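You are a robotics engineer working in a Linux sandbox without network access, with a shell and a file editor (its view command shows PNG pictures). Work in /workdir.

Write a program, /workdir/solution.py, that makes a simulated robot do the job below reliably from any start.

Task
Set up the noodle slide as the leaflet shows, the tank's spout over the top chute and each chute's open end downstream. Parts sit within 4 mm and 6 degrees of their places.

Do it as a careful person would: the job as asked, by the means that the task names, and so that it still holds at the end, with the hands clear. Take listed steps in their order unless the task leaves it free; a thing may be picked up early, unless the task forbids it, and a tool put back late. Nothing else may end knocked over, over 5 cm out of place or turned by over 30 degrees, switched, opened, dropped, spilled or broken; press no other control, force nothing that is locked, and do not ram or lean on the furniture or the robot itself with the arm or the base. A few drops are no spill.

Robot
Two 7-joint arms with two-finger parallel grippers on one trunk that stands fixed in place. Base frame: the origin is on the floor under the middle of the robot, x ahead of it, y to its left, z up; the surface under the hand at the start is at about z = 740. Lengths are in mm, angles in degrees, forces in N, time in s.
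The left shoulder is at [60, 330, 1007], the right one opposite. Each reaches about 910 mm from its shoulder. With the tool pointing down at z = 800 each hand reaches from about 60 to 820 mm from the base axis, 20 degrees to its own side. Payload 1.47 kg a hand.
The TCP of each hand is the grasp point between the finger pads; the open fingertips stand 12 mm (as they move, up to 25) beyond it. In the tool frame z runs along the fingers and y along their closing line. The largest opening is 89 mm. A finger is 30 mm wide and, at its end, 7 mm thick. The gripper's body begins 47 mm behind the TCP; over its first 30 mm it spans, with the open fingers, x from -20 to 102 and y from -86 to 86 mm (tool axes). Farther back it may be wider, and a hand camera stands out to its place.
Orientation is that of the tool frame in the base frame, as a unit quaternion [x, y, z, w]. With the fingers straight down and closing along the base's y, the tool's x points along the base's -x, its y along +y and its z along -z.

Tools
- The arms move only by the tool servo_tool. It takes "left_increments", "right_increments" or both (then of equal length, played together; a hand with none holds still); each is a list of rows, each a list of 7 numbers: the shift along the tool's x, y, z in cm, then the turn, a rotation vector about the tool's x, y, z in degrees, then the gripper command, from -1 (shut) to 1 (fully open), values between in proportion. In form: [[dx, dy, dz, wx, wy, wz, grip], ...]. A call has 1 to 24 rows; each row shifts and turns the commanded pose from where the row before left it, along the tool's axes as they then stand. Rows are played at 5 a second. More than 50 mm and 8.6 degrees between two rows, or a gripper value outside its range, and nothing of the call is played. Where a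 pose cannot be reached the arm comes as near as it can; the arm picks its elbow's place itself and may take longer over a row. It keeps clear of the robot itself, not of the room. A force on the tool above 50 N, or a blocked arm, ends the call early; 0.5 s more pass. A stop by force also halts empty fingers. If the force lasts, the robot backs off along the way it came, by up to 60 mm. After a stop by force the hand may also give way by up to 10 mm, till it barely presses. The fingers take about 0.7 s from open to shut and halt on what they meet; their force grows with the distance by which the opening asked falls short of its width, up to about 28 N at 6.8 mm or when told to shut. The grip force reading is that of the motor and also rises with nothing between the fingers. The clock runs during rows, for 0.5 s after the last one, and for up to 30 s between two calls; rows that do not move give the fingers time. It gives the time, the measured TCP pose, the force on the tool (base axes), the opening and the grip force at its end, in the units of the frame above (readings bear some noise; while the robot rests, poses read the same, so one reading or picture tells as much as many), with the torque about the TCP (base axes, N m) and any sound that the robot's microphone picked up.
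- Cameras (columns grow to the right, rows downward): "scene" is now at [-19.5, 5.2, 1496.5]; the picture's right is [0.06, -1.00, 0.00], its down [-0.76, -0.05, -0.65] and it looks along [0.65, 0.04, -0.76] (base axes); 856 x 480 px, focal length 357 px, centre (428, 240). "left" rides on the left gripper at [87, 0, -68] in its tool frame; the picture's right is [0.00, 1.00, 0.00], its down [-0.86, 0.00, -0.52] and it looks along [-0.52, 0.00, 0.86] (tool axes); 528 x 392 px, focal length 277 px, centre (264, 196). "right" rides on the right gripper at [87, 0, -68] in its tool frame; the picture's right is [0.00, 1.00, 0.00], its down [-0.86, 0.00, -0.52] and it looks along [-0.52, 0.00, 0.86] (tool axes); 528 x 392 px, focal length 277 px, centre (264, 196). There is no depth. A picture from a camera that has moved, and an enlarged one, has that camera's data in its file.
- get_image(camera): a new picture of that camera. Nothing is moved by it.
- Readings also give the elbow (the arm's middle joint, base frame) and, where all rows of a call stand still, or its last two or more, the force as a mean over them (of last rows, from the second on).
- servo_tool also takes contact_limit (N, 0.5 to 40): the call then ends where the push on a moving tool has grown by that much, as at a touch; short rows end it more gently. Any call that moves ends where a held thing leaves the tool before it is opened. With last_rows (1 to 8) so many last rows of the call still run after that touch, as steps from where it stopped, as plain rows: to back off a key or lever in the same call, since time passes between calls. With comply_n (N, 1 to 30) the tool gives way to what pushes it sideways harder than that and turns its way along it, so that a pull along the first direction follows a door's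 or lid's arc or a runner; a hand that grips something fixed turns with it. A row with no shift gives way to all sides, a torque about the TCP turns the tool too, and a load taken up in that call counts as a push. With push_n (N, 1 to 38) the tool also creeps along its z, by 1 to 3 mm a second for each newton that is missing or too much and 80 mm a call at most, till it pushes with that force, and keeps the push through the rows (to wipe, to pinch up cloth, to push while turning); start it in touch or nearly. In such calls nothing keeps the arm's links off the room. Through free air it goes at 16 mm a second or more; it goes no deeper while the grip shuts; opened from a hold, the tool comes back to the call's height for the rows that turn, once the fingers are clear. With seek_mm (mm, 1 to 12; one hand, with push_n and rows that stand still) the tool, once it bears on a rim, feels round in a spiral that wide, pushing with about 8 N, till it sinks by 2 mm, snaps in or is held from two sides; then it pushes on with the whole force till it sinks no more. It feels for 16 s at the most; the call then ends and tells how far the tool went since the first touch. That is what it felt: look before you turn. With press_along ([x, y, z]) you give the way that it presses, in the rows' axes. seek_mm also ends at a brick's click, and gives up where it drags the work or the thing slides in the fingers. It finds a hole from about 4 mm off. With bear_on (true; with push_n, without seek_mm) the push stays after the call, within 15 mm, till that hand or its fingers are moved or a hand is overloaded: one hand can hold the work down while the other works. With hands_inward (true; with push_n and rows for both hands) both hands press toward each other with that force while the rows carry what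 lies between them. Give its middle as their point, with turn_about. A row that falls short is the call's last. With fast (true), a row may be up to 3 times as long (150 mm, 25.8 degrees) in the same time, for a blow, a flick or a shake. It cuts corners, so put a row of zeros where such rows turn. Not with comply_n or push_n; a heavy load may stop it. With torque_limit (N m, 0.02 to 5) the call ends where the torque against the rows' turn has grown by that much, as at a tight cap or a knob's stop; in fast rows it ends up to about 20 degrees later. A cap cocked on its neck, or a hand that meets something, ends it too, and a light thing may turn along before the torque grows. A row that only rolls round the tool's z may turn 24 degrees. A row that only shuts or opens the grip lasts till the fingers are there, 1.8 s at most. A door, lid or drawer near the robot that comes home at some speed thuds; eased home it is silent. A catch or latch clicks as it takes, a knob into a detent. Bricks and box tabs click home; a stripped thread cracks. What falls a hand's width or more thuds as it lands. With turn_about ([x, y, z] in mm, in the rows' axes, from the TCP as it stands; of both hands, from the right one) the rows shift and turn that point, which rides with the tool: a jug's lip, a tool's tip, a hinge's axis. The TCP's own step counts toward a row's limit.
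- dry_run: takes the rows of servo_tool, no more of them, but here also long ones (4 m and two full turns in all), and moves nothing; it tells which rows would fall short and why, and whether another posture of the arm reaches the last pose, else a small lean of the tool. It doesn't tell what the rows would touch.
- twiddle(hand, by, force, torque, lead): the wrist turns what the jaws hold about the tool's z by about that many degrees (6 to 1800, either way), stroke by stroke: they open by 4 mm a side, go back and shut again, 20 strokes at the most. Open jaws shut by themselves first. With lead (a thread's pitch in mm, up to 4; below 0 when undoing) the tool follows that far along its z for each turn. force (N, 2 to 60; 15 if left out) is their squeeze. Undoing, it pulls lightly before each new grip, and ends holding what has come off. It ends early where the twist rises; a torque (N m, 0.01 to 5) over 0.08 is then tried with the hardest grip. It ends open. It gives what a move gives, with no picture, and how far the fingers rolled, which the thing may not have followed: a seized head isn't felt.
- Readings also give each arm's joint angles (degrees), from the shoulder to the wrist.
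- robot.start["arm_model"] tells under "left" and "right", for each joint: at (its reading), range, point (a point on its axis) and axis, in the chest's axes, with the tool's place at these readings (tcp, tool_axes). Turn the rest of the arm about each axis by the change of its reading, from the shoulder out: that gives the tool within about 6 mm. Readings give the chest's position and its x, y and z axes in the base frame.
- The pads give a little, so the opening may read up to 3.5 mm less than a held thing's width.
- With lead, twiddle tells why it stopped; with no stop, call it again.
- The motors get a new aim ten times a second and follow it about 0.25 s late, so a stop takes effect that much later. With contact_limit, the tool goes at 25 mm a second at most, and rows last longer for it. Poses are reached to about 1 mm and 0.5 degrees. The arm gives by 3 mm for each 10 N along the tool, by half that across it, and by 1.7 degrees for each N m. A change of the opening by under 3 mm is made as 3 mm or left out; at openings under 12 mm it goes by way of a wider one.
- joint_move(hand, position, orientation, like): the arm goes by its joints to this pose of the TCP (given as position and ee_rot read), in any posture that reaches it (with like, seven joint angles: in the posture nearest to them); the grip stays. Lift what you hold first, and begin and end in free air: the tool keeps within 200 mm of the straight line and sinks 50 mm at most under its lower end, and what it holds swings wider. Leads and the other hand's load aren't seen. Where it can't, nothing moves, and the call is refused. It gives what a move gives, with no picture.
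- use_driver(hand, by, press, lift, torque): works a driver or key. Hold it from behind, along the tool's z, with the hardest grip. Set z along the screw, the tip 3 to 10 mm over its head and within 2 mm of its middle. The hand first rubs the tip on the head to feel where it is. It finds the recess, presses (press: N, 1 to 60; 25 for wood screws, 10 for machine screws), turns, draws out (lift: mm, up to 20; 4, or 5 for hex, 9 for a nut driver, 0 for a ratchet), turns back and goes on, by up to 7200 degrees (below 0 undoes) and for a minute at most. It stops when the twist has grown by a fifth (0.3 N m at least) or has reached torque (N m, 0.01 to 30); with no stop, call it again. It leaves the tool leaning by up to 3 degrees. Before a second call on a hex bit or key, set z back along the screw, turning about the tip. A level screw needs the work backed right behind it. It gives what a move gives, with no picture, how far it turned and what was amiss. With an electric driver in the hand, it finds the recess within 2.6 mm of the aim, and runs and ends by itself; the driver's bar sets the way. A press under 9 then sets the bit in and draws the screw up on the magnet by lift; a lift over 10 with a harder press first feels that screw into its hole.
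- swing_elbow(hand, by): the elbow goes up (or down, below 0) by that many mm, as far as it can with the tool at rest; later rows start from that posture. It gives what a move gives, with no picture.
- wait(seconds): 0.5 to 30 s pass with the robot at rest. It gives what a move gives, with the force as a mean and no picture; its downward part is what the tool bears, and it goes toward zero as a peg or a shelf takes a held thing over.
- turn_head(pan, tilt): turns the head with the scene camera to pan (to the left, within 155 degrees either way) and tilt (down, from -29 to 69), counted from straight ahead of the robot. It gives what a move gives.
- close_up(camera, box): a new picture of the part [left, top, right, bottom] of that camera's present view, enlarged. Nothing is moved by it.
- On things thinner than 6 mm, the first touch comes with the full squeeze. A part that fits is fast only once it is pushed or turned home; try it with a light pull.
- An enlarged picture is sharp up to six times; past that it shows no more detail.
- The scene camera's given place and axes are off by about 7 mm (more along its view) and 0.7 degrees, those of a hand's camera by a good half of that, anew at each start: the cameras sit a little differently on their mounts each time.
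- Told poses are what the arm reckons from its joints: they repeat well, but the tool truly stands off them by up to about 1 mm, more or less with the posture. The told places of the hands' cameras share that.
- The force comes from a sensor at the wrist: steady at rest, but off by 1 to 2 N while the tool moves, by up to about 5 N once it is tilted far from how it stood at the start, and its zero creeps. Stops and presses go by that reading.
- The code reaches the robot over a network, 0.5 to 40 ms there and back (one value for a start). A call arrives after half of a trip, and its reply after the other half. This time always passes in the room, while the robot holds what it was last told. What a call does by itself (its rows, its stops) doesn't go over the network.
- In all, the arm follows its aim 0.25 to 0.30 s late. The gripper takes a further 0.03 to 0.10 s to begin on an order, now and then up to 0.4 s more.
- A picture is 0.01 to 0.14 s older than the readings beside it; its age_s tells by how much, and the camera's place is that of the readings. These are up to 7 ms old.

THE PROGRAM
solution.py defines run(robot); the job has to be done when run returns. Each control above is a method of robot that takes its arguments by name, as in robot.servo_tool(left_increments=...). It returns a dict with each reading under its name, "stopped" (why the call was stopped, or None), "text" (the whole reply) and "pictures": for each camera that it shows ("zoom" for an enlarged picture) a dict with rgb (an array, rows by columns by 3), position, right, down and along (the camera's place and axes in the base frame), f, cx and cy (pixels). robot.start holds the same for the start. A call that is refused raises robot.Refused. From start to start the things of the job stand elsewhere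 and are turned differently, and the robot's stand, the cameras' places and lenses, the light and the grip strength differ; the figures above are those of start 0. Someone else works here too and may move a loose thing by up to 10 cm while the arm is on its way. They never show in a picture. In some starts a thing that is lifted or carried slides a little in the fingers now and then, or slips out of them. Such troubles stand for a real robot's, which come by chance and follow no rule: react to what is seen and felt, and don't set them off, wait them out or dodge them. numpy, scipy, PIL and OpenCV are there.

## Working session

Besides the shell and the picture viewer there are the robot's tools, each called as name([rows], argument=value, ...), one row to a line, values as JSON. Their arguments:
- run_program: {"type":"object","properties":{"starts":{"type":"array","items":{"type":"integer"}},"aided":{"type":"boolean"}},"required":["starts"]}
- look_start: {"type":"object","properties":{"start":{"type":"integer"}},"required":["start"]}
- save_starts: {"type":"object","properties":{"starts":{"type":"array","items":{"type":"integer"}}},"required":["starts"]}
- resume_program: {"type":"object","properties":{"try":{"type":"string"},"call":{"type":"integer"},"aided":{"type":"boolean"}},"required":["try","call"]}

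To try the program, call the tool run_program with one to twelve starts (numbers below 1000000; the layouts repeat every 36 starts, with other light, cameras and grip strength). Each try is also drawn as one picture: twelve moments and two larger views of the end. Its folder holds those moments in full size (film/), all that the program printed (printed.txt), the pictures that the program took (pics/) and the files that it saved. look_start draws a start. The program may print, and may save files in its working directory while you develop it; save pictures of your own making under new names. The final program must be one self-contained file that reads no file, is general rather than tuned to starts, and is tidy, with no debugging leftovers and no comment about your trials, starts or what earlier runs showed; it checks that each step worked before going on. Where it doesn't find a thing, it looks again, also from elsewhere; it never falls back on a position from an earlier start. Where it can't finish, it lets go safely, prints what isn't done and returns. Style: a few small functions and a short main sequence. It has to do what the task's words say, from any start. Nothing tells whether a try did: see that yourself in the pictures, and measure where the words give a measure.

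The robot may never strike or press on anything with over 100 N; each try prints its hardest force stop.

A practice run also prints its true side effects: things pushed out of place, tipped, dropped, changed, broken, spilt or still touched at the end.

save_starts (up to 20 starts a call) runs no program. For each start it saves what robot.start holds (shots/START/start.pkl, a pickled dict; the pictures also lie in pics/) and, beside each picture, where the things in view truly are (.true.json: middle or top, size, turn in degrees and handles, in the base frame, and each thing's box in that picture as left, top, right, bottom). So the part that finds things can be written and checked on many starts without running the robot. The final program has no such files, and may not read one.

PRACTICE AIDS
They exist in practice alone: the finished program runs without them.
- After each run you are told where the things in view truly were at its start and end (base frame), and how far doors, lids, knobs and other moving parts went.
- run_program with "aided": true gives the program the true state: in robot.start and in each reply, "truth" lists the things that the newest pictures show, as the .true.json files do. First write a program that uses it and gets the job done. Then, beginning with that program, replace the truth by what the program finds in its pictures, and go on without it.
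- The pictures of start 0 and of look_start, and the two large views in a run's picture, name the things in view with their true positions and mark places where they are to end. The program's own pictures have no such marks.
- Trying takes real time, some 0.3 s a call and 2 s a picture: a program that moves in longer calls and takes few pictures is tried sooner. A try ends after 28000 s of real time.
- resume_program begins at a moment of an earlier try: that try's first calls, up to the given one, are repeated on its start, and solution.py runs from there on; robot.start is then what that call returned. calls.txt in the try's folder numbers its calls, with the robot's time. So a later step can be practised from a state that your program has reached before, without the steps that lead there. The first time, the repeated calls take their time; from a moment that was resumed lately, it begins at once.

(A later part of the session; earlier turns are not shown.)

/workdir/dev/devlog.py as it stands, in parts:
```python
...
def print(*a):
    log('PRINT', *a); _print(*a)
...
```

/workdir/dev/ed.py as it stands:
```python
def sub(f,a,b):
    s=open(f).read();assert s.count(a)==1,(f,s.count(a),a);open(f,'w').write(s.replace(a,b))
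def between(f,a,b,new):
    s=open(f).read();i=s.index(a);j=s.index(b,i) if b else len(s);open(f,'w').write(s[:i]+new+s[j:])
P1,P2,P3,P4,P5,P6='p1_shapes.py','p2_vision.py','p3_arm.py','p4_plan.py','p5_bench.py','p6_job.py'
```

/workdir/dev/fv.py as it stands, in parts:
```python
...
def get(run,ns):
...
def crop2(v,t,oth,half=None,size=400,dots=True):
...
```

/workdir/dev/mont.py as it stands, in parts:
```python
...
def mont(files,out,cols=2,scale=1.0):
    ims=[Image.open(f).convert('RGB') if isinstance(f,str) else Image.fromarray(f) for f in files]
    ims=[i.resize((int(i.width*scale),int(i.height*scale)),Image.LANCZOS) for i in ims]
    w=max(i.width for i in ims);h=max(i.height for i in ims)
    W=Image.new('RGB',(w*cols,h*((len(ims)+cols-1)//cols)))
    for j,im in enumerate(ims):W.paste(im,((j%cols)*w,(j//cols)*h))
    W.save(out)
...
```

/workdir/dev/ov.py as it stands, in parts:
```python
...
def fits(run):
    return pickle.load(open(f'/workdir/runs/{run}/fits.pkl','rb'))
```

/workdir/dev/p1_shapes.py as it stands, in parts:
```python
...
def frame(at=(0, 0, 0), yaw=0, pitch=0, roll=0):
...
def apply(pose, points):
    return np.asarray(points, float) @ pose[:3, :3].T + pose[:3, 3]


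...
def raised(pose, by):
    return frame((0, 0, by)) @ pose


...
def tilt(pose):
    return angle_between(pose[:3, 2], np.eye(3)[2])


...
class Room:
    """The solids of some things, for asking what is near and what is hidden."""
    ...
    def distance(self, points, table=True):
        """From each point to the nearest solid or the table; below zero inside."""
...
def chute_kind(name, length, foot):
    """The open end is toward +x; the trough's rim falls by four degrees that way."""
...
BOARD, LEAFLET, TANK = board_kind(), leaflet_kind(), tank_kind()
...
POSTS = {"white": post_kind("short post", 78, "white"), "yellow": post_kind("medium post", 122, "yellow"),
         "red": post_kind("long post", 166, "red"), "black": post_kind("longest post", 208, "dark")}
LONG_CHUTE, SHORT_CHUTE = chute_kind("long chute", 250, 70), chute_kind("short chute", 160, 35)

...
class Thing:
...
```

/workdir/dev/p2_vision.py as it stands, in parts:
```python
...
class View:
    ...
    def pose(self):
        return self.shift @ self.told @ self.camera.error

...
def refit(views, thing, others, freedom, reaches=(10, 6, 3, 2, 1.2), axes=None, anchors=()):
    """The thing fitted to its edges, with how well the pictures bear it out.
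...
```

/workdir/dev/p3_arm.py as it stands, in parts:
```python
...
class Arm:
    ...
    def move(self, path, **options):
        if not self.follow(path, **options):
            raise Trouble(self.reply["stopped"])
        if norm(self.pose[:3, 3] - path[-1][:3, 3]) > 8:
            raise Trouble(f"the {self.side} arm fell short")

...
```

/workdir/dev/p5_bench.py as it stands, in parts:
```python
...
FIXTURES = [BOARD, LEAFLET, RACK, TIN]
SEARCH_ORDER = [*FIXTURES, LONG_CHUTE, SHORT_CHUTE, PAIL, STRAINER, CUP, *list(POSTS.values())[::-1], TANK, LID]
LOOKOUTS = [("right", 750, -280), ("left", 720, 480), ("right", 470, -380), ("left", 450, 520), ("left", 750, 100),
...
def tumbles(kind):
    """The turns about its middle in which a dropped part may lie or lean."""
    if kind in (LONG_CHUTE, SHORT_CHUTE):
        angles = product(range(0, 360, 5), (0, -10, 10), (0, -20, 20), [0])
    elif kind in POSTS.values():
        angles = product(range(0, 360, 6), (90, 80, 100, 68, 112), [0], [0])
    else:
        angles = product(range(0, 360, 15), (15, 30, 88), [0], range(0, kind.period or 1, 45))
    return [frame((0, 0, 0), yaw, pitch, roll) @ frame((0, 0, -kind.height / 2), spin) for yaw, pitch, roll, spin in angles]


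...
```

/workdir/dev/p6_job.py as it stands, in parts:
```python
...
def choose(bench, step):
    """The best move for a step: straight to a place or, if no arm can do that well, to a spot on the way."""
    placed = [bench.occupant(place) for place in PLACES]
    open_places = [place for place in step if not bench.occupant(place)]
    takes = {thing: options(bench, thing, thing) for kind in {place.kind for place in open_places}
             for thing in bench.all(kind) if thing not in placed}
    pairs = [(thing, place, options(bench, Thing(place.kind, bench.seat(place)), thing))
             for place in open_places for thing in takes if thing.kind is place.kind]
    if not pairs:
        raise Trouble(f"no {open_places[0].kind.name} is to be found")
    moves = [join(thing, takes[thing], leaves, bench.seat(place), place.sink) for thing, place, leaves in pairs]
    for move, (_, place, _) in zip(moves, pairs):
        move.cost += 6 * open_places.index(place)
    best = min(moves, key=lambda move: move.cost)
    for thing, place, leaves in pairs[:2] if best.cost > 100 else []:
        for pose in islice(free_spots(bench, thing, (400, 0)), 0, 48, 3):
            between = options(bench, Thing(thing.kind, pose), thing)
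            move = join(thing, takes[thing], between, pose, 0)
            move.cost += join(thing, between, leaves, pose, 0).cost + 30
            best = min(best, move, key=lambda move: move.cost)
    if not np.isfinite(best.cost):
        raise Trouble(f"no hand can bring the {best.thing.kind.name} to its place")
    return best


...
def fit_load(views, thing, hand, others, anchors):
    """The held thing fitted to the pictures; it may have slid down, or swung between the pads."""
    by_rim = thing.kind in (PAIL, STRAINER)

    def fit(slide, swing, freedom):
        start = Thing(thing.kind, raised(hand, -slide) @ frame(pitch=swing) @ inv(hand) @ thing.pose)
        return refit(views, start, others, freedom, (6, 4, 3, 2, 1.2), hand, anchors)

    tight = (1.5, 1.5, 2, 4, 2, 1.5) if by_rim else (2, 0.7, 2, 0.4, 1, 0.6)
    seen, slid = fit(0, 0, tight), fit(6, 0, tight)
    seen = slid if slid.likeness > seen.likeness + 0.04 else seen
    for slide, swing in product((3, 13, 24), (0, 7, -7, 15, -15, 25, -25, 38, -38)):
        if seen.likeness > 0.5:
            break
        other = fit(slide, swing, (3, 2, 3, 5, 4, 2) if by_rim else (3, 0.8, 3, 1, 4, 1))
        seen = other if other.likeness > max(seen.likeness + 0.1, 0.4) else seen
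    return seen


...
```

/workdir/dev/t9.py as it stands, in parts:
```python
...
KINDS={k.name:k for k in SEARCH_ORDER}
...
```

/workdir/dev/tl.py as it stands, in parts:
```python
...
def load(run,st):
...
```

```bash
cd /workdir/dev; cat > t22.py <<'EOF'
"in-hand chute fits: variants"
from fv import *
import gc
def anchors_of(t,oth):
    B=[o for o in oth if o.kind is BOARD]
    return B+[o for o in oth if o.kind in POSTS.values() and abs(o.pose[2,3]-746)<3 and Room(B).distance(o.pose[None,:3,3],False)[0]<0 and norm(o.middle-t.middle)<160]
C=[]
for run in ['012_start%d'%i for i in (0,2,3,4,7,8,10,11,12,13)]:
    F=pickle.load(open(f'/workdir/runs/{run}/fits.pkl','rb'))
    ns={}
    for n,f in enumerate(F):
        if f['who']=='measure_load' and 'chute' in f['kind']:ns[f['call']]=n
    ns=list(ns.values())
    if not ns:continue
    out=get(run,ns)
    seen=[]
    for n,(f,vs,t0,t1,oth) in zip(ns,out):
        tr=[t for t in vs[0].truth or [] if NAMES.get(t['name']) is t0.kind and norm(np.array(t['centre'])-t0.middle)<30]
        if not tr:continue
        key=(tuple(np.round(np.array(tr[0]['centre'])/4)))
        if key in seen:continue
        seen.append(key)
        for v in vs:v.truth=None
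        C.append((run,n,vs,t0,t1,oth,f['args'][1][1],tr[0]))
    gc.collect()
pickle.dump([(r,n,vs,(t0.kind.name,t0.pose),t1.pose,[(o.kind.name,o.pose) for o in oth],h,tr) for r,n,vs,t0,t1,oth,h,tr in C],open('/tmp/chutes.pkl','wb'))
print(len(C))
EOF
python3 t22.py
cat > t23.py <<'EOF'
from fv import *
def anchors_of(t,oth):
    B=[o for o in oth if o.kind is BOARD]
    return B+[o for o in oth if o.kind in POSTS.values() and abs(o.pose[2,3]-746)<3 and Room(B).distance(o.pose[None,:3,3],False)[0]<0 and norm(o.middle-t.middle)<160]
C=pickle.load(open('/tmp/chutes.pkl','rb'))
for r,n,vs,(kn,p0),p1,oth,hand,tr in C:
    t0=Thing(KINDS[kn],p0);oth=[Thing(KINDS[a],p) for a,p in oth];an=anchors_of(t0,oth)
    def fit(slide, swing, freedom):
        start = Thing(t0.kind, raised(hand, -slide) @ frame(pitch=swing) @ inv(hand) @ t0.pose)
        return refit(vs, start, oth, freedom, (6, 4, 3, 2, 1.2), hand, an)
    s=''
    for sw,fr in ((0,(2,.7,2,.4,1,.6)),(0,(2.5,.7,2,.4,3,.6)),(4,(2.5,.7,2,.4,2,.6)),(-4,(2.5,.7,2,.4,2,.6))):
        x=fit(0,sw,fr);c=np.array(tr['centre']);d=apply(inv(x.pose),c)
        s+=' | %.2f t%.1f d(%.1f %.1f %.1f)'%(x.likeness,tilt(x.pose),*(d-(0,0,25.1 if kn[0]=='s' else 26.6)))
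    print(r[4:],n,kn[:5],'tilt',tr['tilt'],s)
EOF
python3 t23.py
```

```text
94
start2 72 long  tilt 0  | 0.90 t0.4 d(-0.4 -0.7 -0.5) | 0.90 t0.4 d(-0.4 -0.7 -0.5) | 0.89 t0.4 d(-0.5 -0.7 -0.6) | 0.90 t0.4 d(-0.4 -0.7 -0.6)
start2 73 long  tilt 0  | 0.93 t0.2 d(0.3 -0.4 -0.5) | 0.93 t0.2 d(0.3 -0.4 -0.5) | 0.92 t0.2 d(0.3 -0.4 -0.5) | 0.93 t0.2 d(0.3 -0.4 -0.5)
start2 74 long  tilt 0  | 0.92 t0.3 d(-0.0 0.4 0.1) | 0.92 t0.3 d(-0.0 0.4 0.1) | 0.91 t0.3 d(0.0 0.4 0.1) | 0.92 t0.2 d(-0.0 0.4 0.1)
start2 78 short tilt 0  | 0.81 t0.0 d(-0.2 -0.9 -0.3) | 0.81 t0.0 d(-0.2 -0.9 -0.3) | 0.82 t0.0 d(-0.2 -0.9 -0.3) | 0.79 t0.1 d(-0.3 -0.9 -0.3)
start2 79 short tilt 0  | 0.82 t0.2 d(-0.0 -0.5 0.7) | 0.82 t0.2 d(-0.0 -0.5 0.7) | 0.83 t0.3 d(-0.0 -0.5 0.7) | 0.81 t0.2 d(-0.0 -0.5 0.7)
start2 83 long  tilt 0  | 0.88 t0.1 d(-1.0 -0.3 0.3) | 0.88 t0.1 d(-1.0 -0.3 0.3) | 0.90 t0.1 d(-1.0 -0.3 0.3) | 0.88 t0.1 d(-1.1 -0.3 0.3)
start2 84 long  tilt 1  | 0.82 t0.7 d(0.2 -0.1 0.3) | 0.82 t0.7 d(0.2 -0.1 0.3) | 0.84 t0.6 d(-0.2 1.3 -0.8) | 0.72 t0.7 d(-8.9 -0.1 1.0)
start2 85 long  tilt 0  | 0.85 t0.2 d(-0.1 -0.1 -0.1) | 0.85 t0.2 d(-0.1 -0.1 -0.1) | 0.86 t0.2 d(-0.5 1.3 -1.2) | 0.85 t0.3 d(-0.1 -0.1 -0.1)
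start3 71 long  tilt 0  | 0.82 t0.4 d(-1.0 0.8 -0.1) | 0.83 t0.4 d(-1.2 0.8 -0.2) | 0.81 t0.4 d(-1.3 0.8 -0.2) | 0.83 t0.4 d(-1.2 0.8 -0.1)
start3 72 long  tilt 0  | 0.88 t0.2 d(-0.3 0.1 0.1) | 0.87 t0.2 d(-0.3 0.1 0.1) | 0.85 t0.2 d(-0.3 0.1 0.1) | 0.87 t0.2 d(-0.2 0.1 0.2)
start3 73 long  tilt 0  | 0.93 t0.2 d(-0.4 -0.4 -0.8) | 0.93 t0.2 d(-0.4 -0.4 -0.8) | 0.90 t0.2 d(-0.5 -0.5 -0.9) | 0.92 t0.1 d(-0.4 -0.4 -0.7)
start3 77 short tilt 0  | 0.64 t0.3 d(-0.3 -1.2 0.5) | 0.64 t0.3 d(-0.3 -1.2 0.5) | 0.66 t0.1 d(2.1 -1.1 -0.2) | 0.66 t0.2 d(-0.3 -1.2 0.5)
start3 79 short tilt 0  | 0.64 t0.4 d(-4.7 1.8 0.6) | 0.64 t0.3 d(-4.7 1.8 0.6) | 0.37 t4.1 d(-2.3 1.2 4.5) | 0.40 t1.9 d(-4.5 0.0 2.7)
start3 80 short tilt 1  | 0.62 t0.4 d(-5.6 1.3 0.5) | 0.63 t0.4 d(-5.6 1.3 0.5) | 0.63 t0.2 d(-1.7 1.3 0.5) | 0.61 t0.6 d(-5.2 1.6 0.6)
start3 81 short tilt 1  | 0.63 t0.4 d(-5.2 1.5 -0.0) | 0.63 t0.4 d(-5.2 1.5 -0.0) | 0.42 t3.2 d(-3.6 -0.1 1.5) | 0.60 t0.6 d(-4.8 1.8 -0.1)
start3 87 short tilt 1  | 0.82 t0.5 d(-0.7 -0.9 0.5) | 0.82 t0.5 d(-0.7 -0.9 0.5) | 0.81 t0.7 d(-1.0 -0.8 0.6) | 0.66 t0.4 d(-7.1 -0.8 0.5)
start3 88 short tilt 1  | 0.75 t0.1 d(-1.3 -1.1 -0.0) | 0.75 t0.1 d(-1.3 -1.1 -0.0) | 0.75 t0.1 d(-1.3 -1.1 -0.0) | 0.67 t0.5 d(-6.6 -1.1 -0.3)
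start3 92 short tilt 0  | 0.74 t0.1 d(-0.1 -1.1 -0.4) | 0.74 t0.1 d(-0.1 -1.1 -0.4) | 0.74 t0.1 d(-0.1 -1.1 -0.4) | 0.76 t0.1 d(-0.1 -1.1 -0.4)
start3 93 short tilt 0  | 0.79 t0.4 d(0.3 1.1 0.5) | 0.79 t0.4 d(0.3 1.1 0.5) | 0.79 t0.4 d(0.3 1.2 0.5) | 0.78 t0.4 d(0.3 1.1 0.5)
start3 98 long  tilt 0  | 0.95 t0.3 d(-1.7 0.3 -0.9) | 0.95 t0.3 d(-1.8 0.3 -0.9) | 0.93 t0.3 d(-1.8 0.3 -0.9) | 0.94 t0.3 d(-1.8 0.2 -1.0)
start3 99 long  tilt 0  | 0.71 t0.2 d(1.2 0.6 0.1) | 0.71 t0.2 d(1.2 0.6 0.1) | 0.72 t0.2 d(1.2 0.6 0.1) | 0.68 t0.2 d(1.2 0.6 0.2)
start3 100 long  tilt 0  | 0.73 t0.4 d(1.3 0.3 -0.2) | 0.73 t0.4 d(1.3 0.3 -0.2) | 0.74 t0.4 d(1.3 0.4 -0.3) | 0.69 t0.4 d(1.4 0.4 -0.3)
start4 71 long  tilt 0  | 0.95 t0.5 d(-0.2 0.5 0.3) | 0.95 t0.5 d(-0.2 0.5 0.3) | 0.80 t0.5 d(-0.2 0.6 0.3) | 0.96 t0.5 d(-0.2 0.5 0.2)
start4 72 long  tilt 0  | 0.86 t0.4 d(0.5 -0.2 0.1) | 0.86 t0.4 d(0.5 -0.2 0.1) | 0.76 t0.3 d(0.5 -0.2 0.1) | 0.68 t0.3 d(-6.4 -0.1 0.6)
start4 77 short tilt 0  | 0.79 t0.1 d(-0.1 -0.5 0.5) | 0.79 t0.1 d(-0.1 -0.5 0.5) | 0.78 t0.1 d(-0.1 -0.5 0.5) | 0.79 t0.0 d(-0.1 -0.5 0.5)
start4 78 short tilt 0  | 0.91 t0.3 d(-0.0 -0.2 0.2) | 0.91 t0.3 d(-0.0 -0.2 0.2) | 0.88 t0.3 d(-0.0 -0.2 0.2) | 0.92 t0.3 d(-0.0 -0.2 0.2)
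start4 83 long  tilt 0  | 0.89 t0.4 d(-1.9 0.3 -0.6) | 0.89 t0.4 d(-2.0 0.2 -0.7) | 0.89 t0.4 d(-1.9 0.2 -0.7) | 0.86 t0.4 d(-2.0 0.2 -0.7)
start4 84 long  tilt 1  | 0.79 t0.5 d(-2.5 0.7 0.3) | 0.79 t0.5 d(-2.5 0.7 0.3) | 0.79 t0.5 d(-2.6 0.7 0.2) | 0.77 t0.6 d(-2.6 0.7 0.3)
start7 74 long  tilt 0  | 0.82 t0.4 d(1.7 0.5 -0.6) | 0.82 t0.4 d(1.7 0.5 -0.6) | 0.81 t0.4 d(1.7 0.5 -0.6) | 0.67 t0.4 d(-5.8 0.8 0.3)
start7 75 long  tilt 0  | 0.79 t0.1 d(-0.1 0.4 0.6) | 0.79 t0.1 d(-0.1 0.4 0.6) | 0.74 t0.1 d(4.7 0.6 0.2) | 0.78 t0.1 d(-0.1 0.4 0.6)
start7 76 long  tilt 0  | 0.81 t0.1 d(-0.1 0.5 0.6) | 0.81 t0.1 d(-0.1 0.5 0.6) | 0.85 t0.0 d(-1.7 0.5 0.6) | 0.81 t0.2 d(-0.2 0.4 0.7)
start7 80 short tilt 0  | 0.68 t0.2 d(-1.2 0.2 -0.4) | 0.68 t0.2 d(-1.2 0.2 -0.4) | 0.60 t0.1 d(-1.2 0.2 -0.4) | 0.68 t0.2 d(-1.2 0.2 -0.4)
start7 81 short tilt 0  | 0.82 t0.4 d(-0.9 0.0 0.2) | 0.82 t0.4 d(-0.9 0.0 0.2) | 0.73 t0.4 d(-0.9 0.0 0.2) | 0.83 t0.3 d(-0.9 0.0 0.2)
start7 82 short tilt 0  | 0.82 t0.2 d(-0.6 -0.1 -0.1) | 0.82 t0.2 d(-0.6 -0.1 -0.1) | 0.73 t0.2 d(-0.6 -0.1 -0.1) | 0.81 t0.2 d(-0.6 -0.1 -0.1)
start7 86 long  tilt 0  | 0.90 t0.8 d(1.1 0.4 0.7) | 0.91 t0.8 d(0.9 0.4 0.7) | 0.87 t0.7 d(1.1 0.3 0.7) | 0.76 t0.6 d(-0.5 0.2 0.6)
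start7 87 long  tilt 0  | 0.87 t0.2 d(-0.0 -0.0 -0.0) | 0.87 t0.2 d(-0.0 -0.0 -0.0) | 0.85 t0.2 d(-0.0 -0.0 -0.1) | 0.88 t0.3 d(0.0 0.0 0.0)
start7 88 long  tilt 1  | 0.87 t0.4 d(0.0 0.2 0.1) | 0.87 t0.4 d(0.0 0.2 0.1) | 0.83 t0.4 d(0.0 0.1 0.1) | 0.87 t0.4 d(0.1 0.2 0.2)
start8 70 long  tilt 0  | 0.80 t0.5 d(2.9 0.4 0.1) | 0.79 t0.5 d(2.9 0.4 0.1) | 0.80 t0.5 d(2.9 0.4 0.1) | 0.76 t0.5 d(0.9 0.3 0.3)
start8 71 long  tilt 0  | 0.95 t0.2 d(-0.4 1.6 -0.4) | 0.94 t0.3 d(-0.4 1.6 -0.5) | 0.94 t0.3 d(-0.5 1.3 -0.8) | 0.94 t0.3 d(-0.4 1.6 -0.5)
start8 72 long  tilt 1  | 0.94 t0.5 d(-0.1 1.4 -0.3) | 0.94 t0.5 d(-0.1 1.3 -0.5) | 0.93 t0.4 d(-0.2 1.1 -0.7) | 0.94 t0.4 d(-0.1 1.3 -0.4)
start8 76 short tilt 1  | 0.75 t0.7 d(-0.4 1.2 0.1) | 0.75 t0.7 d(-0.4 1.2 0.1) | 0.68 t0.7 d(2.6 0.9 1.2) | 0.76 t0.7 d(-0.3 1.2 0.1)
start8 77 short tilt 4  | 0.66 t0.4 d(0.1 1.2 0.7) | 0.66 t0.5 d(0.1 1.2 0.8) | 0.71 t0.7 d(0.0 1.2 0.9) | 0.72 t0.4 d(0.2 1.2 0.8)
start8 78 short tilt 4  | 0.74 t0.3 d(0.1 1.1 0.9) | 0.73 t0.2 d(0.2 1.1 0.8) | 0.65 t2.9 d(-0.9 1.1 3.0) | 0.64 t0.3 d(-4.0 1.1 1.0)
start8 80 short tilt 3  | 0.74 t0.4 d(-0.7 1.7 0.6) | 0.74 t0.4 d(-0.8 1.6 0.6) | 0.66 t2.9 d(-1.6 1.6 2.8) | 0.68 t0.0 d(-4.8 1.6 0.8)
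start8 81 short tilt 3  | 0.72 t0.4 d(0.2 1.4 -0.2) | 0.72 t0.4 d(0.2 1.4 -0.2) | 0.66 t3.0 d(-0.8 1.3 1.9) | 0.65 t0.1 d(-3.8 1.4 -0.1)
start8 85 short tilt 3  | 0.76 t0.2 d(0.1 -1.0 0.1) | 0.76 t0.2 d(0.1 -1.0 0.1) | 0.69 t0.2 d(0.1 -1.0 0.1) | 0.76 t0.2 d(0.1 -1.0 0.0)
start8 87 short tilt 3  | 0.75 t0.6 d(-0.4 -1.3 0.6) | 0.75 t0.6 d(-0.4 -1.3 0.6) | 0.58 t2.7 d(-0.9 -0.9 3.5) | 0.76 t0.6 d(-0.5 -1.3 0.6)
start8 92 short tilt 0  | 0.80 t0.6 d(0.5 -2.2 -0.1) | 0.80 t0.6 d(0.5 -2.2 -0.1) | 0.80 t0.6 d(0.5 -2.2 -0.2) | 0.80 t0.5 d(0.5 -2.2 -0.2)
start8 96 short tilt 0  | 0.85 t0.3 d(0.2 -1.7 0.3) | 0.85 t0.3 d(0.2 -1.7 0.3) | 0.85 t0.3 d(0.2 -1.7 0.2) | 0.84 t0.3 d(0.3 -1.8 0.3)
start8 101 long  tilt 0  | 0.87 t0.4 d(1.6 0.1 -0.7) | 0.86 t0.4 d(1.6 0.1 -0.7) | 0.83 t0.4 d(1.6 0.1 -0.7) | 0.86 t0.4 d(1.7 0.0 -0.7)
start8 102 long  tilt 0  | 0.83 t0.5 d(0.4 -0.7 -0.5) | 0.83 t0.5 d(0.4 -0.7 -0.5) | 0.83 t0.5 d(0.3 -0.6 -0.5) | 0.83 t0.5 d(0.4 -0.6 -0.5)
start8 103 long  tilt 0  | 0.82 t0.2 d(0.2 -1.3 -0.4) | 0.82 t0.2 d(0.2 -1.3 -0.4) | 0.81 t0.2 d(0.2 -1.2 -0.5) | 0.82 t0.2 d(0.2 -1.3 -0.5)
start10 75 long  tilt 0  | 0.90 t0.3 d(-0.9 -0.2 -0.9) | 0.90 t0.3 d(-0.9 -0.2 -0.9) | 0.75 t0.2 d(-7.0 -0.6 -0.8) | 0.90 t0.2 d(-0.9 -0.2 -0.9)
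start10 76 long  tilt 0  | 0.90 t0.3 d(-0.8 -0.7 0.6) | 0.90 t0.3 d(-0.8 -0.7 0.6) | 0.88 t0.3 d(-0.8 -0.8 0.6) | 0.93 t0.3 d(-0.8 -0.8 0.6)
start10 77 long  tilt 0  | 0.90 t0.1 d(-1.0 0.1 -0.2) | 0.90 t0.1 d(-1.0 0.1 -0.2) | 0.89 t0.1 d(-1.0 0.1 -0.2) | 0.91 t0.1 d(-0.9 0.1 -0.2)
start10 81 short tilt 0  | 0.82 t0.1 d(0.7 1.5 -0.3) | 0.82 t0.1 d(0.7 1.5 -0.3) | 0.82 t0.1 d(0.7 1.5 -0.3) | 0.82 t0.1 d(0.7 1.5 -0.3)
start10 82 short tilt 0  | 0.80 t0.4 d(0.6 1.6 -0.2) | 0.80 t0.4 d(0.6 1.6 -0.2) | 0.80 t0.4 d(0.6 1.6 -0.2) | 0.83 t0.2 d(0.6 1.7 0.1)
start10 86 long  tilt 0  | 0.72 t0.1 d(-0.7 -1.6 -0.2) | 0.73 t0.1 d(-0.7 -1.6 -0.2) | 0.74 t0.1 d(-0.7 -1.6 -0.2) | 0.72 t0.1 d(-5.8 -1.6 0.2)
start10 87 long  tilt 1  | 0.83 t0.4 d(0.8 1.6 -0.7) | 0.83 t0.4 d(0.8 1.5 -0.7) | 0.84 t0.4 d(0.8 1.6 -0.7) | 0.82 t0.4 d(0.8 1.5 -0.6)
start10 88 long  tilt 0  | 0.85 t0.3 d(0.4 1.0 -0.9) | 0.85 t0.3 d(0.4 1.0 -0.9) | 0.85 t0.3 d(0.5 1.0 -0.9) | 0.85 t0.2 d(0.3 0.8 -0.7)
start11 72 long  tilt 0  | 0.85 t0.2 d(0.3 0.1 0.2) | 0.88 t0.3 d(0.2 0.1 0.1) | 0.83 t0.2 d(0.3 0.1 0.2) | 0.89 t0.3 d(0.1 0.1 0.2)
start11 73 long  tilt 0  | 0.92 t0.4 d(0.3 0.2 -0.0) | 0.92 t0.4 d(0.3 0.2 -0.0) | 0.93 t0.4 d(0.3 0.2 0.0) | 0.88 t0.4 d(0.3 0.2 -0.0)
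start11 74 long  tilt 1  | 0.88 t0.3 d(0.1 0.3 -0.3) | 0.88 t0.3 d(0.1 0.3 -0.3) | 0.90 t0.3 d(0.1 0.3 -0.3) | 0.84 t0.3 d(0.1 0.3 -0.3)
start11 78 short tilt 0  | 0.85 t0.1 d(-0.7 0.1 -0.0) | 0.85 t0.1 d(-0.7 0.1 -0.0) | 0.85 t0.2 d(-0.6 0.1 -0.0) | 0.85 t0.2 d(-0.9 0.1 -0.1)
start11 79 short tilt 0  | 0.80 t0.3 d(0.1 0.3 -0.1) | 0.80 t0.3 d(0.2 0.3 -0.1) | 0.80 t0.3 d(0.2 0.3 -0.1) | 0.79 t0.3 d(0.2 0.3 -0.1)
start11 80 short tilt 0  | 0.80 t0.3 d(0.8 0.5 0.6) | 0.80 t0.3 d(0.8 0.5 0.6) | 0.80 t0.3 d(0.8 0.5 0.6) | 0.79 t0.3 d(0.8 0.5 0.6)
start11 84 long  tilt 0  | 0.89 t0.2 d(-1.8 0.8 0.3) | 0.89 t0.3 d(-1.8 0.8 0.3) | 0.89 t0.3 d(-1.8 0.8 0.4) | 0.88 t0.3 d(-1.8 0.8 0.3)
start11 85 long  tilt 0  | 0.83 t0.5 d(0.3 -0.4 0.5) | 0.83 t0.5 d(0.3 -0.4 0.5) | 0.85 t0.4 d(0.2 0.7 -0.3) | 0.82 t0.5 d(0.3 -0.4 0.5)
start11 86 long  tilt 0  | 0.80 t0.4 d(0.4 -0.5 -0.2) | 0.80 t0.4 d(0.4 -0.5 -0.2) | 0.83 t0.4 d(0.2 0.3 -0.8) | 0.80 t0.4 d(0.4 -0.4 -0.3)
start12 75 long  tilt 0  | 0.84 t0.2 d(-1.1 0.7 0.0) | 0.85 t0.2 d(-1.2 0.7 0.0) | 0.82 t0.2 d(-1.2 0.7 -0.0) | 0.85 t0.3 d(-1.2 0.7 0.0)
start12 76 long  tilt 0  | 0.83 t0.4 d(-1.4 0.6 -0.2) | 0.83 t0.5 d(-1.5 0.6 -0.3) | 0.82 t0.5 d(-1.6 0.6 -0.3) | 0.81 t0.5 d(-1.6 0.6 -0.3)
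start12 80 short tilt 0  | 0.90 t0.3 d(2.0 0.1 0.2) | 0.91 t0.3 d(2.0 0.1 0.2) | 0.89 t0.3 d(2.0 0.1 0.2) | 0.71 t0.2 d(-2.9 0.7 0.1)
start12 81 short tilt 0  | 0.73 t0.1 d(1.3 -0.6 -0.0) | 0.73 t0.1 d(1.4 -0.6 -0.0) | 0.74 t0.1 d(1.3 -0.6 -0.0) | 0.73 t0.1 d(1.4 -0.6 -0.0)
start12 82 short tilt 0  | 0.74 t0.3 d(1.2 -0.4 0.3) | 0.74 t0.3 d(1.2 -0.4 0.3) | 0.74 t0.2 d(1.2 -0.4 0.3) | 0.73 t0.3 d(1.2 -0.4 0.3)
start12 86 long  tilt 0  | 0.89 t0.5 d(-2.0 0.4 -1.3) | 0.90 t0.5 d(-2.1 0.4 -1.3) | 0.88 t0.5 d(-2.1 0.4 -1.3) | 0.89 t0.5 d(-2.1 0.4 -1.3)
start12 87 long  tilt 0  | 0.90 t0.3 d(-0.8 -1.0 0.4) | 0.90 t0.3 d(-0.8 -1.0 0.4) | 0.70 t0.4 d(-7.2 -1.0 0.7) | 0.90 t0.3 d(-0.7 -1.0 0.4)
start12 88 long  tilt 0  | 0.90 t0.1 d(-1.0 -0.8 -0.1) | 0.90 t0.1 d(-1.0 -0.8 -0.1) | 0.90 t0.2 d(-1.0 -0.8 -0.1) | 0.65 t0.3 d(5.8 -0.8 -0.7)
start12 92 long  tilt 0  | 0.81 t0.3 d(-0.4 -0.5 0.1) | 0.81 t0.3 d(-0.3 -0.5 0.0) | 0.70 t0.3 d(5.9 -0.4 -0.3) | 0.66 t0.6 d(-6.5 -0.5 0.2)
start12 93 long  tilt 0  | 0.82 t0.1 d(1.8 -0.7 -0.5) | 0.85 t0.2 d(2.0 -0.7 -0.6) | 0.77 t0.3 d(6.8 -0.8 -0.3) | 0.85 t0.2 d(2.1 -0.7 -0.6)
start12 94 long  tilt 0  | 0.87 t0.2 d(1.9 -0.7 -0.9) | 0.87 t0.2 d(1.9 -0.7 -0.9) | 0.76 t0.5 d(8.4 -0.7 -0.4) | 0.86 t0.2 d(1.9 -0.7 -0.9)
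start13 74 long  tilt 0  | 0.82 t0.4 d(-2.5 1.4 -0.0) | 0.81 t0.4 d(-2.6 1.4 -0.0) | 0.78 t0.4 d(-2.6 1.4 -0.0) | 0.81 t0.4 d(-2.6 1.4 -0.0)
start13 75 long  tilt 0  | 0.87 t0.4 d(0.2 -0.2 0.1) | 0.87 t0.4 d(0.2 -0.2 0.1) | 0.83 t0.4 d(0.2 -0.3 0.1) | 0.87 t0.3 d(0.2 -0.3 0.1)
start13 79 short tilt 0  | 0.75 t0.2 d(1.2 -1.5 -0.2) | 0.75 t0.3 d(1.2 -1.5 -0.2) | 0.69 t1.1 d(-0.7 -1.6 0.3) | 0.61 t0.4 d(-2.6 -1.2 -1.3)
start13 80 short tilt 0  | 0.67 t0.4 d(-1.7 0.7 -0.1) | 0.65 t0.5 d(-1.7 0.7 0.0) | 0.60 t2.9 d(-2.6 0.6 2.1) | 0.68 t0.3 d(-1.6 0.7 -0.2)
start13 81 short tilt 0  | 0.69 t0.7 d(-2.0 0.5 0.2) | 0.70 t0.7 d(-1.9 0.6 0.2) | 0.65 t3.8 d(-3.2 0.7 3.0) | 0.68 t0.3 d(-8.2 0.5 0.6)
start13 84 short tilt 1  | 0.60 t0.6 d(-9.5 0.5 0.5) | 0.60 t0.6 d(-9.5 0.5 0.5) | 0.63 t2.9 d(-3.3 0.6 2.8) | 0.67 t0.6 d(-9.5 0.5 0.6)
start13 89 short tilt 0  | 0.81 t0.4 d(-0.4 -0.6 0.4) | 0.81 t0.4 d(-0.4 -0.6 0.4) | 0.80 t0.4 d(-0.4 -0.6 0.4) | 0.73 t0.5 d(-5.7 -0.6 0.2)
start13 90 short tilt 1  | 0.85 t0.5 d(-0.8 -0.7 -0.1) | 0.85 t0.5 d(-0.8 -0.7 -0.1) | 0.80 t0.5 d(-0.5 -0.8 -0.2) | 0.74 t0.5 d(-6.1 -0.8 -0.3)
start13 94 short tilt 0  | 0.71 t0.2 d(0.0 -0.8 -0.5) | 0.71 t0.2 d(0.0 -0.8 -0.5) | 0.69 t0.2 d(0.0 -0.8 -0.5) | 0.73 t0.2 d(0.1 -0.8 -0.5)
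start13 95 short tilt 0  | 0.77 t0.2 d(0.4 1.1 -0.3) | 0.77 t0.2 d(0.4 1.1 -0.3) | 0.77 t0.2 d(0.4 1.1 -0.3) | 0.74 t0.1 d(0.3 1.1 -0.3)
start13 96 short tilt 0  | 0.78 t0.3 d(0.4 1.0 -0.2) | 0.78 t0.3 d(0.4 1.0 -0.2) | 0.78 t0.3 d(0.4 1.0 -0.2) | 0.76 t0.1 d(0.4 1.0 -0.2)
start13 100 long  tilt 0  | 0.87 t0.3 d(1.5 -1.3 -0.2) | 0.87 t0.3 d(1.5 -1.3 -0.2) | 0.71 t0.3 d(4.9 -1.5 -0.2) | 0.68 t0.4 d(-3.5 -1.2 0.1)
start13 101 long  tilt 0  | 0.87 t0.6 d(1.4 0.8 -0.3) | 0.87 t0.6 d(1.4 0.8 -0.3) | 0.88 t0.6 d(1.4 0.8 -0.3) | 0.89 t0.6 d(1.4 0.8 -0.3)
start13 102 long  tilt 1  | 0.87 t0.5 d(1.6 0.8 -0.1) | 0.87 t0.5 d(1.6 0.8 -0.2) | 0.87 t0.5 d(1.6 0.8 -0.1) | 0.89 t0.5 d(1.6 0.9 -0.2)
```

```bash
cd /workdir/dev; cat > t23.py <<'EOF'
from fv import *
def anchors_of(t,oth):
    B=[o for o in oth if o.kind is BOARD]
    return B+[o for o in oth if o.kind in POSTS.values() and abs(o.pose[2,3]-746)<3 and Room(B).distance(o.pose[None,:3,3],False)[0]<0 and norm(o.middle-t.middle)<160]
C=pickle.load(open('/tmp/chutes.pkl','rb'))
ims=[]
for r,n,vs,(kn,p0),p1,oth,hand,tr in C:
    if kn[0]!='s' or r[9:] not in('3','8','13','2'):continue
    t0=Thing(KINDS[kn],p0);oth=[Thing(KINDS[a],p) for a,p in oth];an=anchors_of(t0,oth)
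    def fit(slide, roll, freedom):
        start = Thing(t0.kind, raised(hand, -slide) @ frame(roll=roll) @ inv(hand) @ t0.pose)
        return refit(vs, start, oth, freedom, (6, 4, 3, 2, 1.2), hand, an)
    s=''
    for sw,fr in ((0,(2,.7,2,.4,1,.6)),(0,(2.5,.7,2,3,2,.6)),(4,(2.5,.7,2,2,2,.6)),(-4,(2.5,.7,2,2,2,.6))):
        x=fit(0,sw,fr);c=np.array(tr['centre']);d=apply(inv(x.pose),c)
        s+=' | %.2f t%.1f d(%.1f %.1f %.1f)'%(x.likeness,tilt(x.pose),*(d-(0,0,25.1 if kn[0]=='s' else 26.6)))
        if (r[9:],n) in (('8',78),('8',85),('3',80),('13',84)) and fr[3]==3:ims+=[crop2(v,x,oth,size=500) for v in vs]
    print(r[4:],n,kn[:5],'tilt',tr['tilt'],s)
mont(ims,'/workdir/pics/m.png',4)
EOF
python3 t23.py
```

```text
start2 78 short tilt 0  | 0.81 t0.0 d(-0.2 -0.9 -0.3) | 0.81 t0.7 d(-0.2 -0.6 -0.2) | 0.81 t1.7 d(-0.2 -0.3 -0.2) | 0.82 t1.3 d(-0.3 -1.3 -0.3)
start2 79 short tilt 0  | 0.82 t0.2 d(-0.0 -0.5 0.7) | 0.81 t0.9 d(-0.0 -0.7 0.6) | 0.82 t0.2 d(-0.0 -0.5 0.7) | 0.80 t1.5 d(-0.0 -0.9 0.6)
start3 77 short tilt 0  | 0.64 t0.3 d(-0.3 -1.2 0.5) | 0.66 t0.7 d(-0.3 -1.1 0.4) | 0.68 t0.2 d(1.7 -1.1 -0.4) | 0.66 t0.7 d(1.7 -1.0 -0.5)
start3 79 short tilt 0  | 0.64 t0.4 d(-4.7 1.8 0.6) | 0.64 t0.2 d(-4.9 1.7 0.6) | 0.62 t0.4 d(-4.4 1.6 0.6) | 0.66 t1.9 d(-1.4 1.7 0.6)
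start3 80 short tilt 1  | 0.62 t0.4 d(-5.6 1.3 0.5) | 0.62 t0.5 d(-5.6 1.3 0.5) | 0.63 t0.5 d(-5.4 1.4 0.6) | 0.62 t0.4 d(-5.6 1.4 0.5)
start3 81 short tilt 1  | 0.63 t0.4 d(-5.2 1.5 -0.0) | 0.63 t0.5 d(-5.2 1.4 -0.1) | 0.63 t0.6 d(-4.9 1.5 -0.0) | 0.63 t0.3 d(-5.2 1.5 -0.0)
start3 87 short tilt 1  | 0.82 t0.5 d(-0.7 -0.9 0.5) | 0.82 t0.8 d(-0.6 -1.0 0.5) | 0.82 t0.9 d(-0.6 -1.1 0.5) | 0.84 t0.6 d(-0.6 -1.0 0.4)
start3 88 short tilt 1  | 0.75 t0.1 d(-1.3 -1.1 -0.0) | 0.86 t1.3 d(-0.9 -1.5 -0.1) | 0.85 t1.5 d(-0.9 -1.5 -0.1) | 0.85 t0.6 d(-1.1 -1.3 -0.1)
start3 92 short tilt 0  | 0.74 t0.1 d(-0.1 -1.1 -0.4) | 0.74 t0.3 d(-0.1 -1.2 -0.4) | 0.74 t0.2 d(-0.0 -1.0 -0.5) | 0.75 t0.8 d(-0.1 -1.3 -0.2)
start3 93 short tilt 0  | 0.79 t0.4 d(0.3 1.1 0.5) | 0.79 t0.4 d(0.3 1.1 0.5) | 0.79 t0.1 d(0.3 1.2 0.4) | 0.80 t0.6 d(0.3 1.1 0.5)
start8 76 short tilt 1  | 0.75 t0.7 d(-0.4 1.2 0.1) | 0.75 t1.4 d(-0.5 1.0 0.3) | 0.73 t1.9 d(-0.6 0.8 0.5) | 0.74 t0.9 d(-0.4 1.2 0.1)
start8 77 short tilt 4  | 0.66 t0.4 d(0.1 1.2 0.7) | 0.70 t1.7 d(0.1 0.7 0.8) | 0.72 t3.7 d(0.0 0.1 0.7) | 0.67 t0.6 d(0.1 1.4 0.8)
start8 78 short tilt 4  | 0.74 t0.3 d(0.1 1.1 0.9) | 0.72 t1.3 d(0.1 0.8 0.8) | 0.75 t3.5 d(0.1 0.1 0.8) | 0.74 t0.6 d(0.2 1.4 0.9)
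start8 80 short tilt 3  | 0.74 t0.4 d(-0.7 1.7 0.6) | 0.74 t1.6 d(-0.7 1.1 0.5) | 0.76 t3.7 d(-0.8 0.4 0.5) | 0.72 t0.9 d(-0.7 1.9 0.6)
start8 81 short tilt 3  | 0.72 t0.4 d(0.2 1.4 -0.2) | 0.72 t0.8 d(0.2 1.1 -0.2) | 0.73 t3.3 d(0.1 0.3 -0.3) | 0.71 t1.2 d(0.2 1.8 -0.2)
start8 85 short tilt 3  | 0.76 t0.2 d(0.1 -1.0 0.1) | 0.87 t3.4 d(0.1 -1.6 0.1) | 0.87 t3.5 d(0.1 -1.7 0.1) | 0.86 t3.1 d(0.2 -1.6 0.2)
start8 87 short tilt 3  | 0.75 t0.6 d(-0.4 -1.3 0.6) | 0.84 t3.3 d(-0.5 -1.9 0.4) | 0.85 t3.4 d(-0.5 -1.9 0.4) | 0.83 t3.1 d(-0.5 -1.8 0.4)
start8 92 short tilt 0  | 0.80 t0.6 d(0.5 -2.2 -0.1) | 0.80 t0.9 d(0.5 -2.4 -0.2) | 0.81 t0.8 d(0.5 -2.3 -0.2) | 0.80 t0.9 d(0.5 -2.4 -0.2)
start8 96 short tilt 0  | 0.85 t0.3 d(0.2 -1.7 0.3) | 0.86 t0.6 d(0.3 -1.9 0.3) | 0.85 t0.5 d(0.3 -1.8 0.3) | 0.84 t0.7 d(0.3 -1.9 0.3)
start13 79 short tilt 0  | 0.75 t0.2 d(1.2 -1.5 -0.2) | 0.75 t0.4 d(1.1 -1.6 -0.1) | 0.75 t0.7 d(1.0 -1.7 -0.0) | 0.75 t0.2 d(1.2 -1.5 -0.2)
start13 80 short tilt 0  | 0.67 t0.4 d(-1.7 0.7 -0.1) | 0.67 t1.5 d(-1.7 0.2 -0.0) | 0.68 t2.5 d(-1.8 -0.2 -0.0) | 0.68 t1.0 d(-1.7 1.0 -0.1)
start13 81 short tilt 0  | 0.69 t0.7 d(-2.0 0.5 0.2) | 0.67 t1.2 d(-1.9 0.3 0.1) | 0.68 t2.9 d(-2.2 -0.3 0.3) | 0.73 t1.4 d(-2.2 0.9 0.5)
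start13 84 short tilt 1  | 0.60 t0.6 d(-9.5 0.5 0.5) | 0.60 t0.6 d(-9.6 0.3 0.5) | 0.60 t1.6 d(-7.0 -0.2 0.8) | 0.59 t1.0 d(-9.4 0.7 0.5)
start13 89 short tilt 0  | 0.81 t0.4 d(-0.4 -0.6 0.4) | 0.81 t0.4 d(-0.4 -0.4 0.4) | 0.82 t0.4 d(-0.5 -0.5 0.4) | 0.83 t0.6 d(-0.5 -0.3 0.4)
start13 90 short tilt 1  | 0.85 t0.5 d(-0.8 -0.7 -0.1) | 0.85 t0.9 d(-0.8 -0.6 -0.1) | 0.85 t0.7 d(-0.7 -0.7 -0.1) | 0.85 t1.1 d(-0.8 -0.5 -0.1)
start13 94 short tilt 0  | 0.71 t0.2 d(0.0 -0.8 -0.5) | 0.72 t0.4 d(0.0 -0.9 -0.4) | 0.72 t0.2 d(0.0 -0.8 -0.5) | 0.71 t1.3 d(-0.0 -1.3 -0.1)
start13 95 short tilt 0  | 0.77 t0.2 d(0.4 1.1 -0.3) | 0.77 t0.3 d(0.4 1.1 -0.3) | 0.77 t0.5 d(0.4 1.2 -0.3) | 0.75 t0.9 d(0.5 0.8 -0.2)
start13 96 short tilt 0  | 0.78 t0.3 d(0.4 1.0 -0.2) | 0.78 t0.2 d(0.4 1.0 -0.2) | 0.78 t0.5 d(0.4 1.1 -0.2) | 0.78 t1.0 d(0.6 0.6 -0.1)
```

View /workdir/pics/m.png

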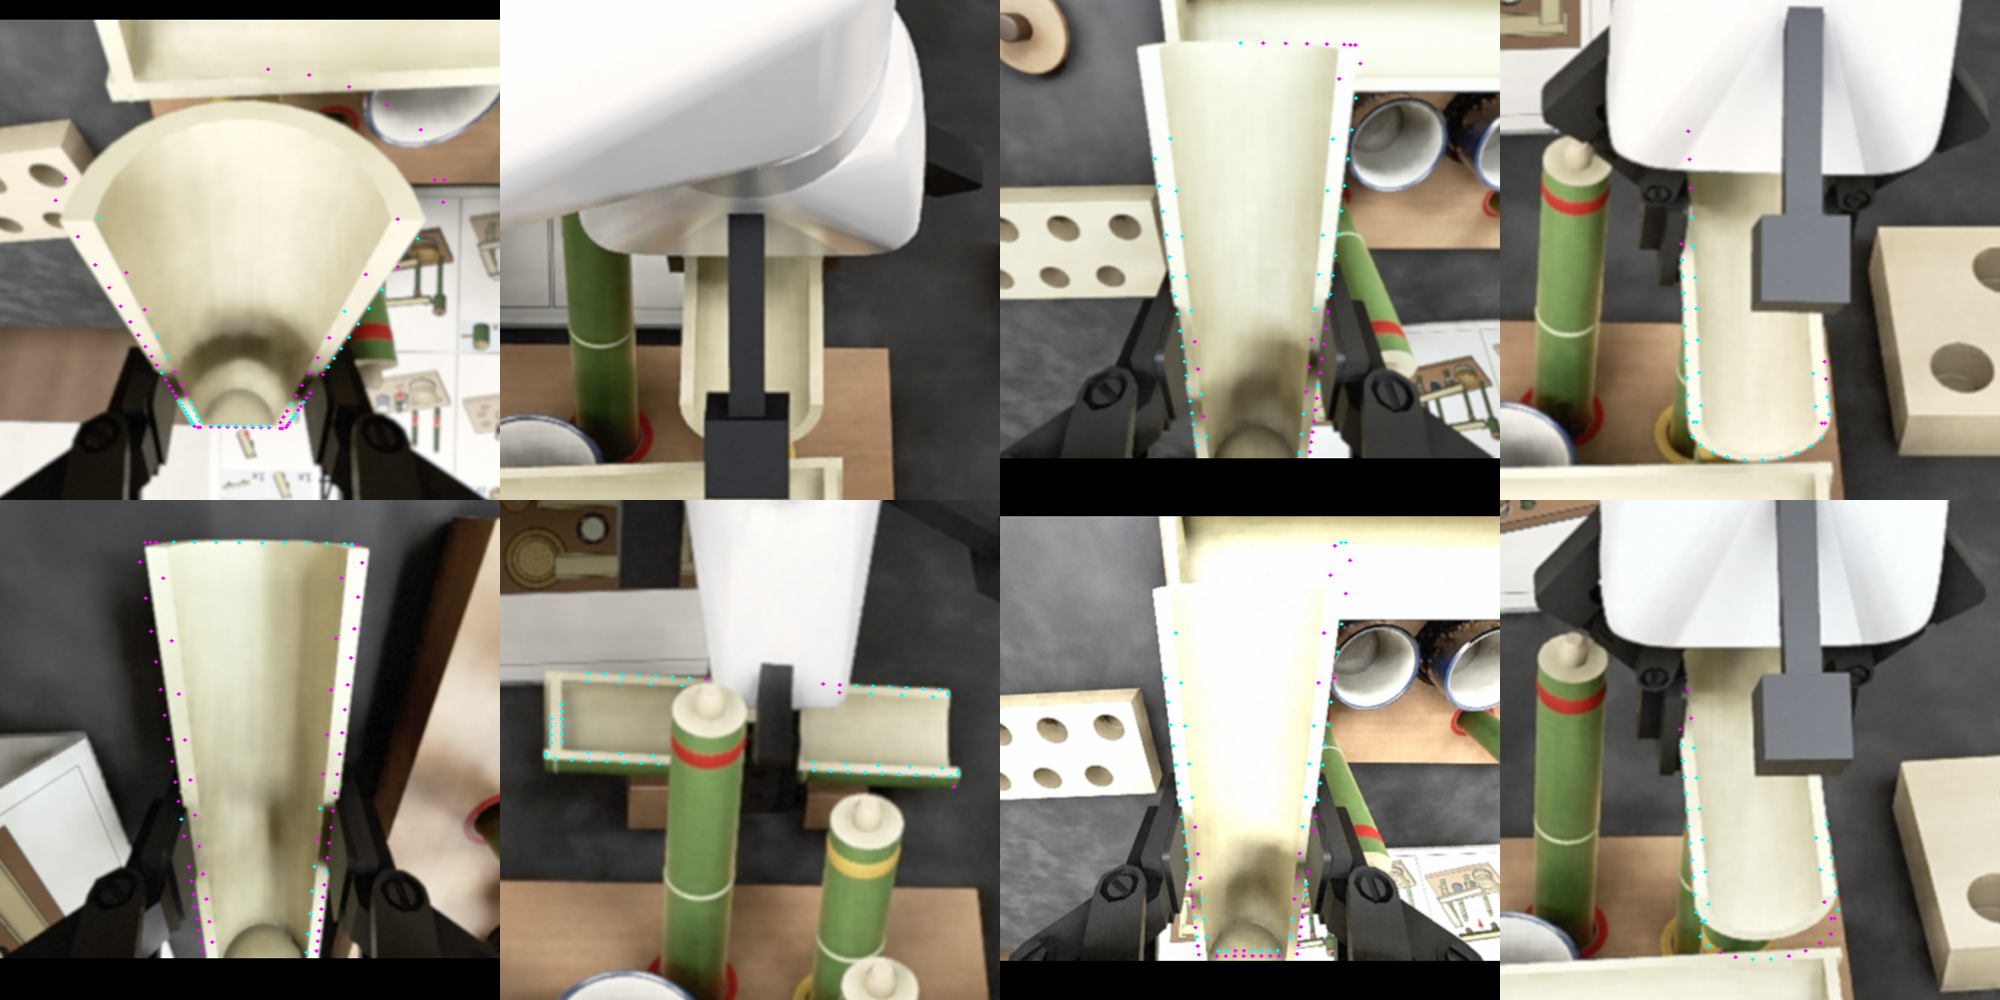

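```bash
cd /workdir/dev; cat > e.py <<'EOF'
from ed import *
sub(P6,'''    tight = (1.5, 1.5, 2, 4, 2, 1.5) if by_rim else (2, 0.7, 2, 0.4, 1, 0.6)
''','''    roll = 4 if by_rim else 2.5 if thing.kind in CHUTES else 0.4
    tight = (1.5, 1.5, 2, roll, 2, 1.5) if by_rim else (2, 0.7, 2, roll, 1.5, 0.6)
''')
sub(P6,"(3, 2, 3, 5, 4, 2) if by_rim else (3, 0.8, 3, 1, 4, 1))","(3, 2, 3, roll, 4, 2) if by_rim else (3, 0.8, 3, roll, 4, 1))")
sub(P1,'LONG_CHUTE, SHORT_CHUTE = chute_kind(','CHUTES = LONG_CHUTE, SHORT_CHUTE = chute_kind(')
import re
for f in (P4,P5):
    s=open(f).read();s=s.replace('in (LONG_CHUTE, SHORT_CHUTE)','in CHUTES').replace('[*FIXTURES, LONG_CHUTE, SHORT_CHUTE,','[*FIXTURES, *CHUTES,');open(f,'w').write(s)
sub(P6,'''    for move, (_, place, _) in zip(moves, pairs):
        move.cost += 6 * open_places.index(place)
''','''    for move, (_, place, _) in zip(moves, pairs):
        move.cost += 6 * open_places.index(place)
''')
EOF
python3 e.py; grep -n "CHUTES" p*.py | cut -c1-150; grep -n "left the tool" -B3 -A3 ../runs/01[12]*/log.txt | cut -c1-260 | head -50
```

```text
p1_shapes.py:327:CHUTES = LONG_CHUTE, SHORT_CHUTE = chute_kind("long chute", 250, 70), chute_kind("short chute", 160, 35)
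p4_plan.py:60:         **{kind: grip_at((0, 0, 42), 44, 64, 19, (0, 180), (0, -8, 8)) for kind in CHUTES},
p5_bench.py:6:SEARCH_ORDER = [*FIXTURES, *CHUTES, PAIL, STRAINER, CUP, *list(POSTS.values())[::-1], TANK, LID]
p5_bench.py:24:    if kind in CHUTES:
p5_bench.py:169:            if kind in CHUTES:
p6_job.py:95:    roll = 4 if by_rim else 2.5 if thing.kind in CHUTES else 0.4
../runs/012_start7/log.txt-114-    FIT12 follow_thing strainer sup 0.75 n44 [0.8] d [0.46 0.07 0.73 0.   0.   0.  ] at [ 464.9 -292.3  741. ] tilt 0.0 sh [0. 0. 0.]
../runs/012_start7/log.txt-115-  c85 t=141.9 servo n=1 r [441.8, -253.6, 787.6] q [-42   8  52 146 -13  30  -9] F [0.5, -0.3, 1.4] w 19.3    
../runs/012_start7/log.txt-116-      T [('woven strainer', (463.0, -292.0, 760.0), -88.0, 0)]
../runs/012_start7/log.txt:117:  c86 t=143.5 servo n=4 r [441.4, -253.3, 819.1] q [-44   0  56 145   1  35 -19] F [0.2, 0.1, -0.1] w 0.0  stopped in row 4 (right hand): the held thing left the tool; the commanded pose is now the  
../runs/012_start7/log.txt-118-      T [('woven strainer', (495.0, -306.0, 761.0), -108.0, 2)]
../runs/012_start7/log.txt:119:PRINT stopped in row 4 (right hand): the held thing left the tool; the commanded pose is now the measured one
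../runs/012_start7/log.txt-120-  c87 t=145.0 servo n=5 r [441.7, -253.1, 889.1] q [-40 -14  50 140  14  50 -30] F [-0.3, -0.2, -0.1] w 0.0    
../runs/012_start7/log.txt-121-      T [('woven strainer', (495.0, -306.0, 760.0), -109.0, 0)]
../runs/012_start7/log.txt-122-  c88 t=146.1 wait n=0 r [441.7, -253.1, 888.8] q [-40 -14  50 140  14  50 -30] F [-0.4, -0.1, -0.1] w 0.0    
--
../runs/012_start8/log.txt-849-  c549 get_image {'camera': 'right'}
../runs/012_start8/log.txt-850-  c550 close_up {'camera': 'scene', 'box': [351, 170, 545, 279]}
../runs/012_start8/log.txt-851-    FIT92 measure_load short chute sup 0.79 n160 [0.9] d [ 0.48  1.61 -0.34 -0.42 -0.22  0.68] at [631.5 -79.6 771.1] tilt 0.5 sh [0.4 0.5 0.1]
../runs/012_start8/log.txt:852:  c551 t=635.3 servo n=5 r [629.6, -80.8, 961.8] q [ 11  31  17  76  -9  73 -61] F [0.7, 0.6, -0.6] w 0.0  stopped in row 5 (right hand): the held thing left the tool; the commanded pose is now the  
../runs/012_start8/log.txt-853-      T [('short bamboo chute', (644.0, -109.0, 765.0), -95.0, 0)]
../runs/012_start8/log.txt:854:PRINT stopped in row 5 (right hand): the held thing left the tool; the commanded pose is now the measured one
../runs/012_start8/log.txt-855-  c552 t=637.0 servo n=5 r [629.7, -80.5, 1032.4] q [ 12  32  18  64  -9  85 -62] F [0.7, 0.7, -0.2] w 0.0    
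../runs/012_start8/log.txt-856-  c553 t=638.0 wait n=0 r [629.7, -80.6, 1032.1] q [ 12  32  18  64  -9  85 -62] F [0.8, 0.9, -0.5] w 0.0    
../runs/012_start8/log.txt-857-  c554 get_image {'camera': 'right'}
```

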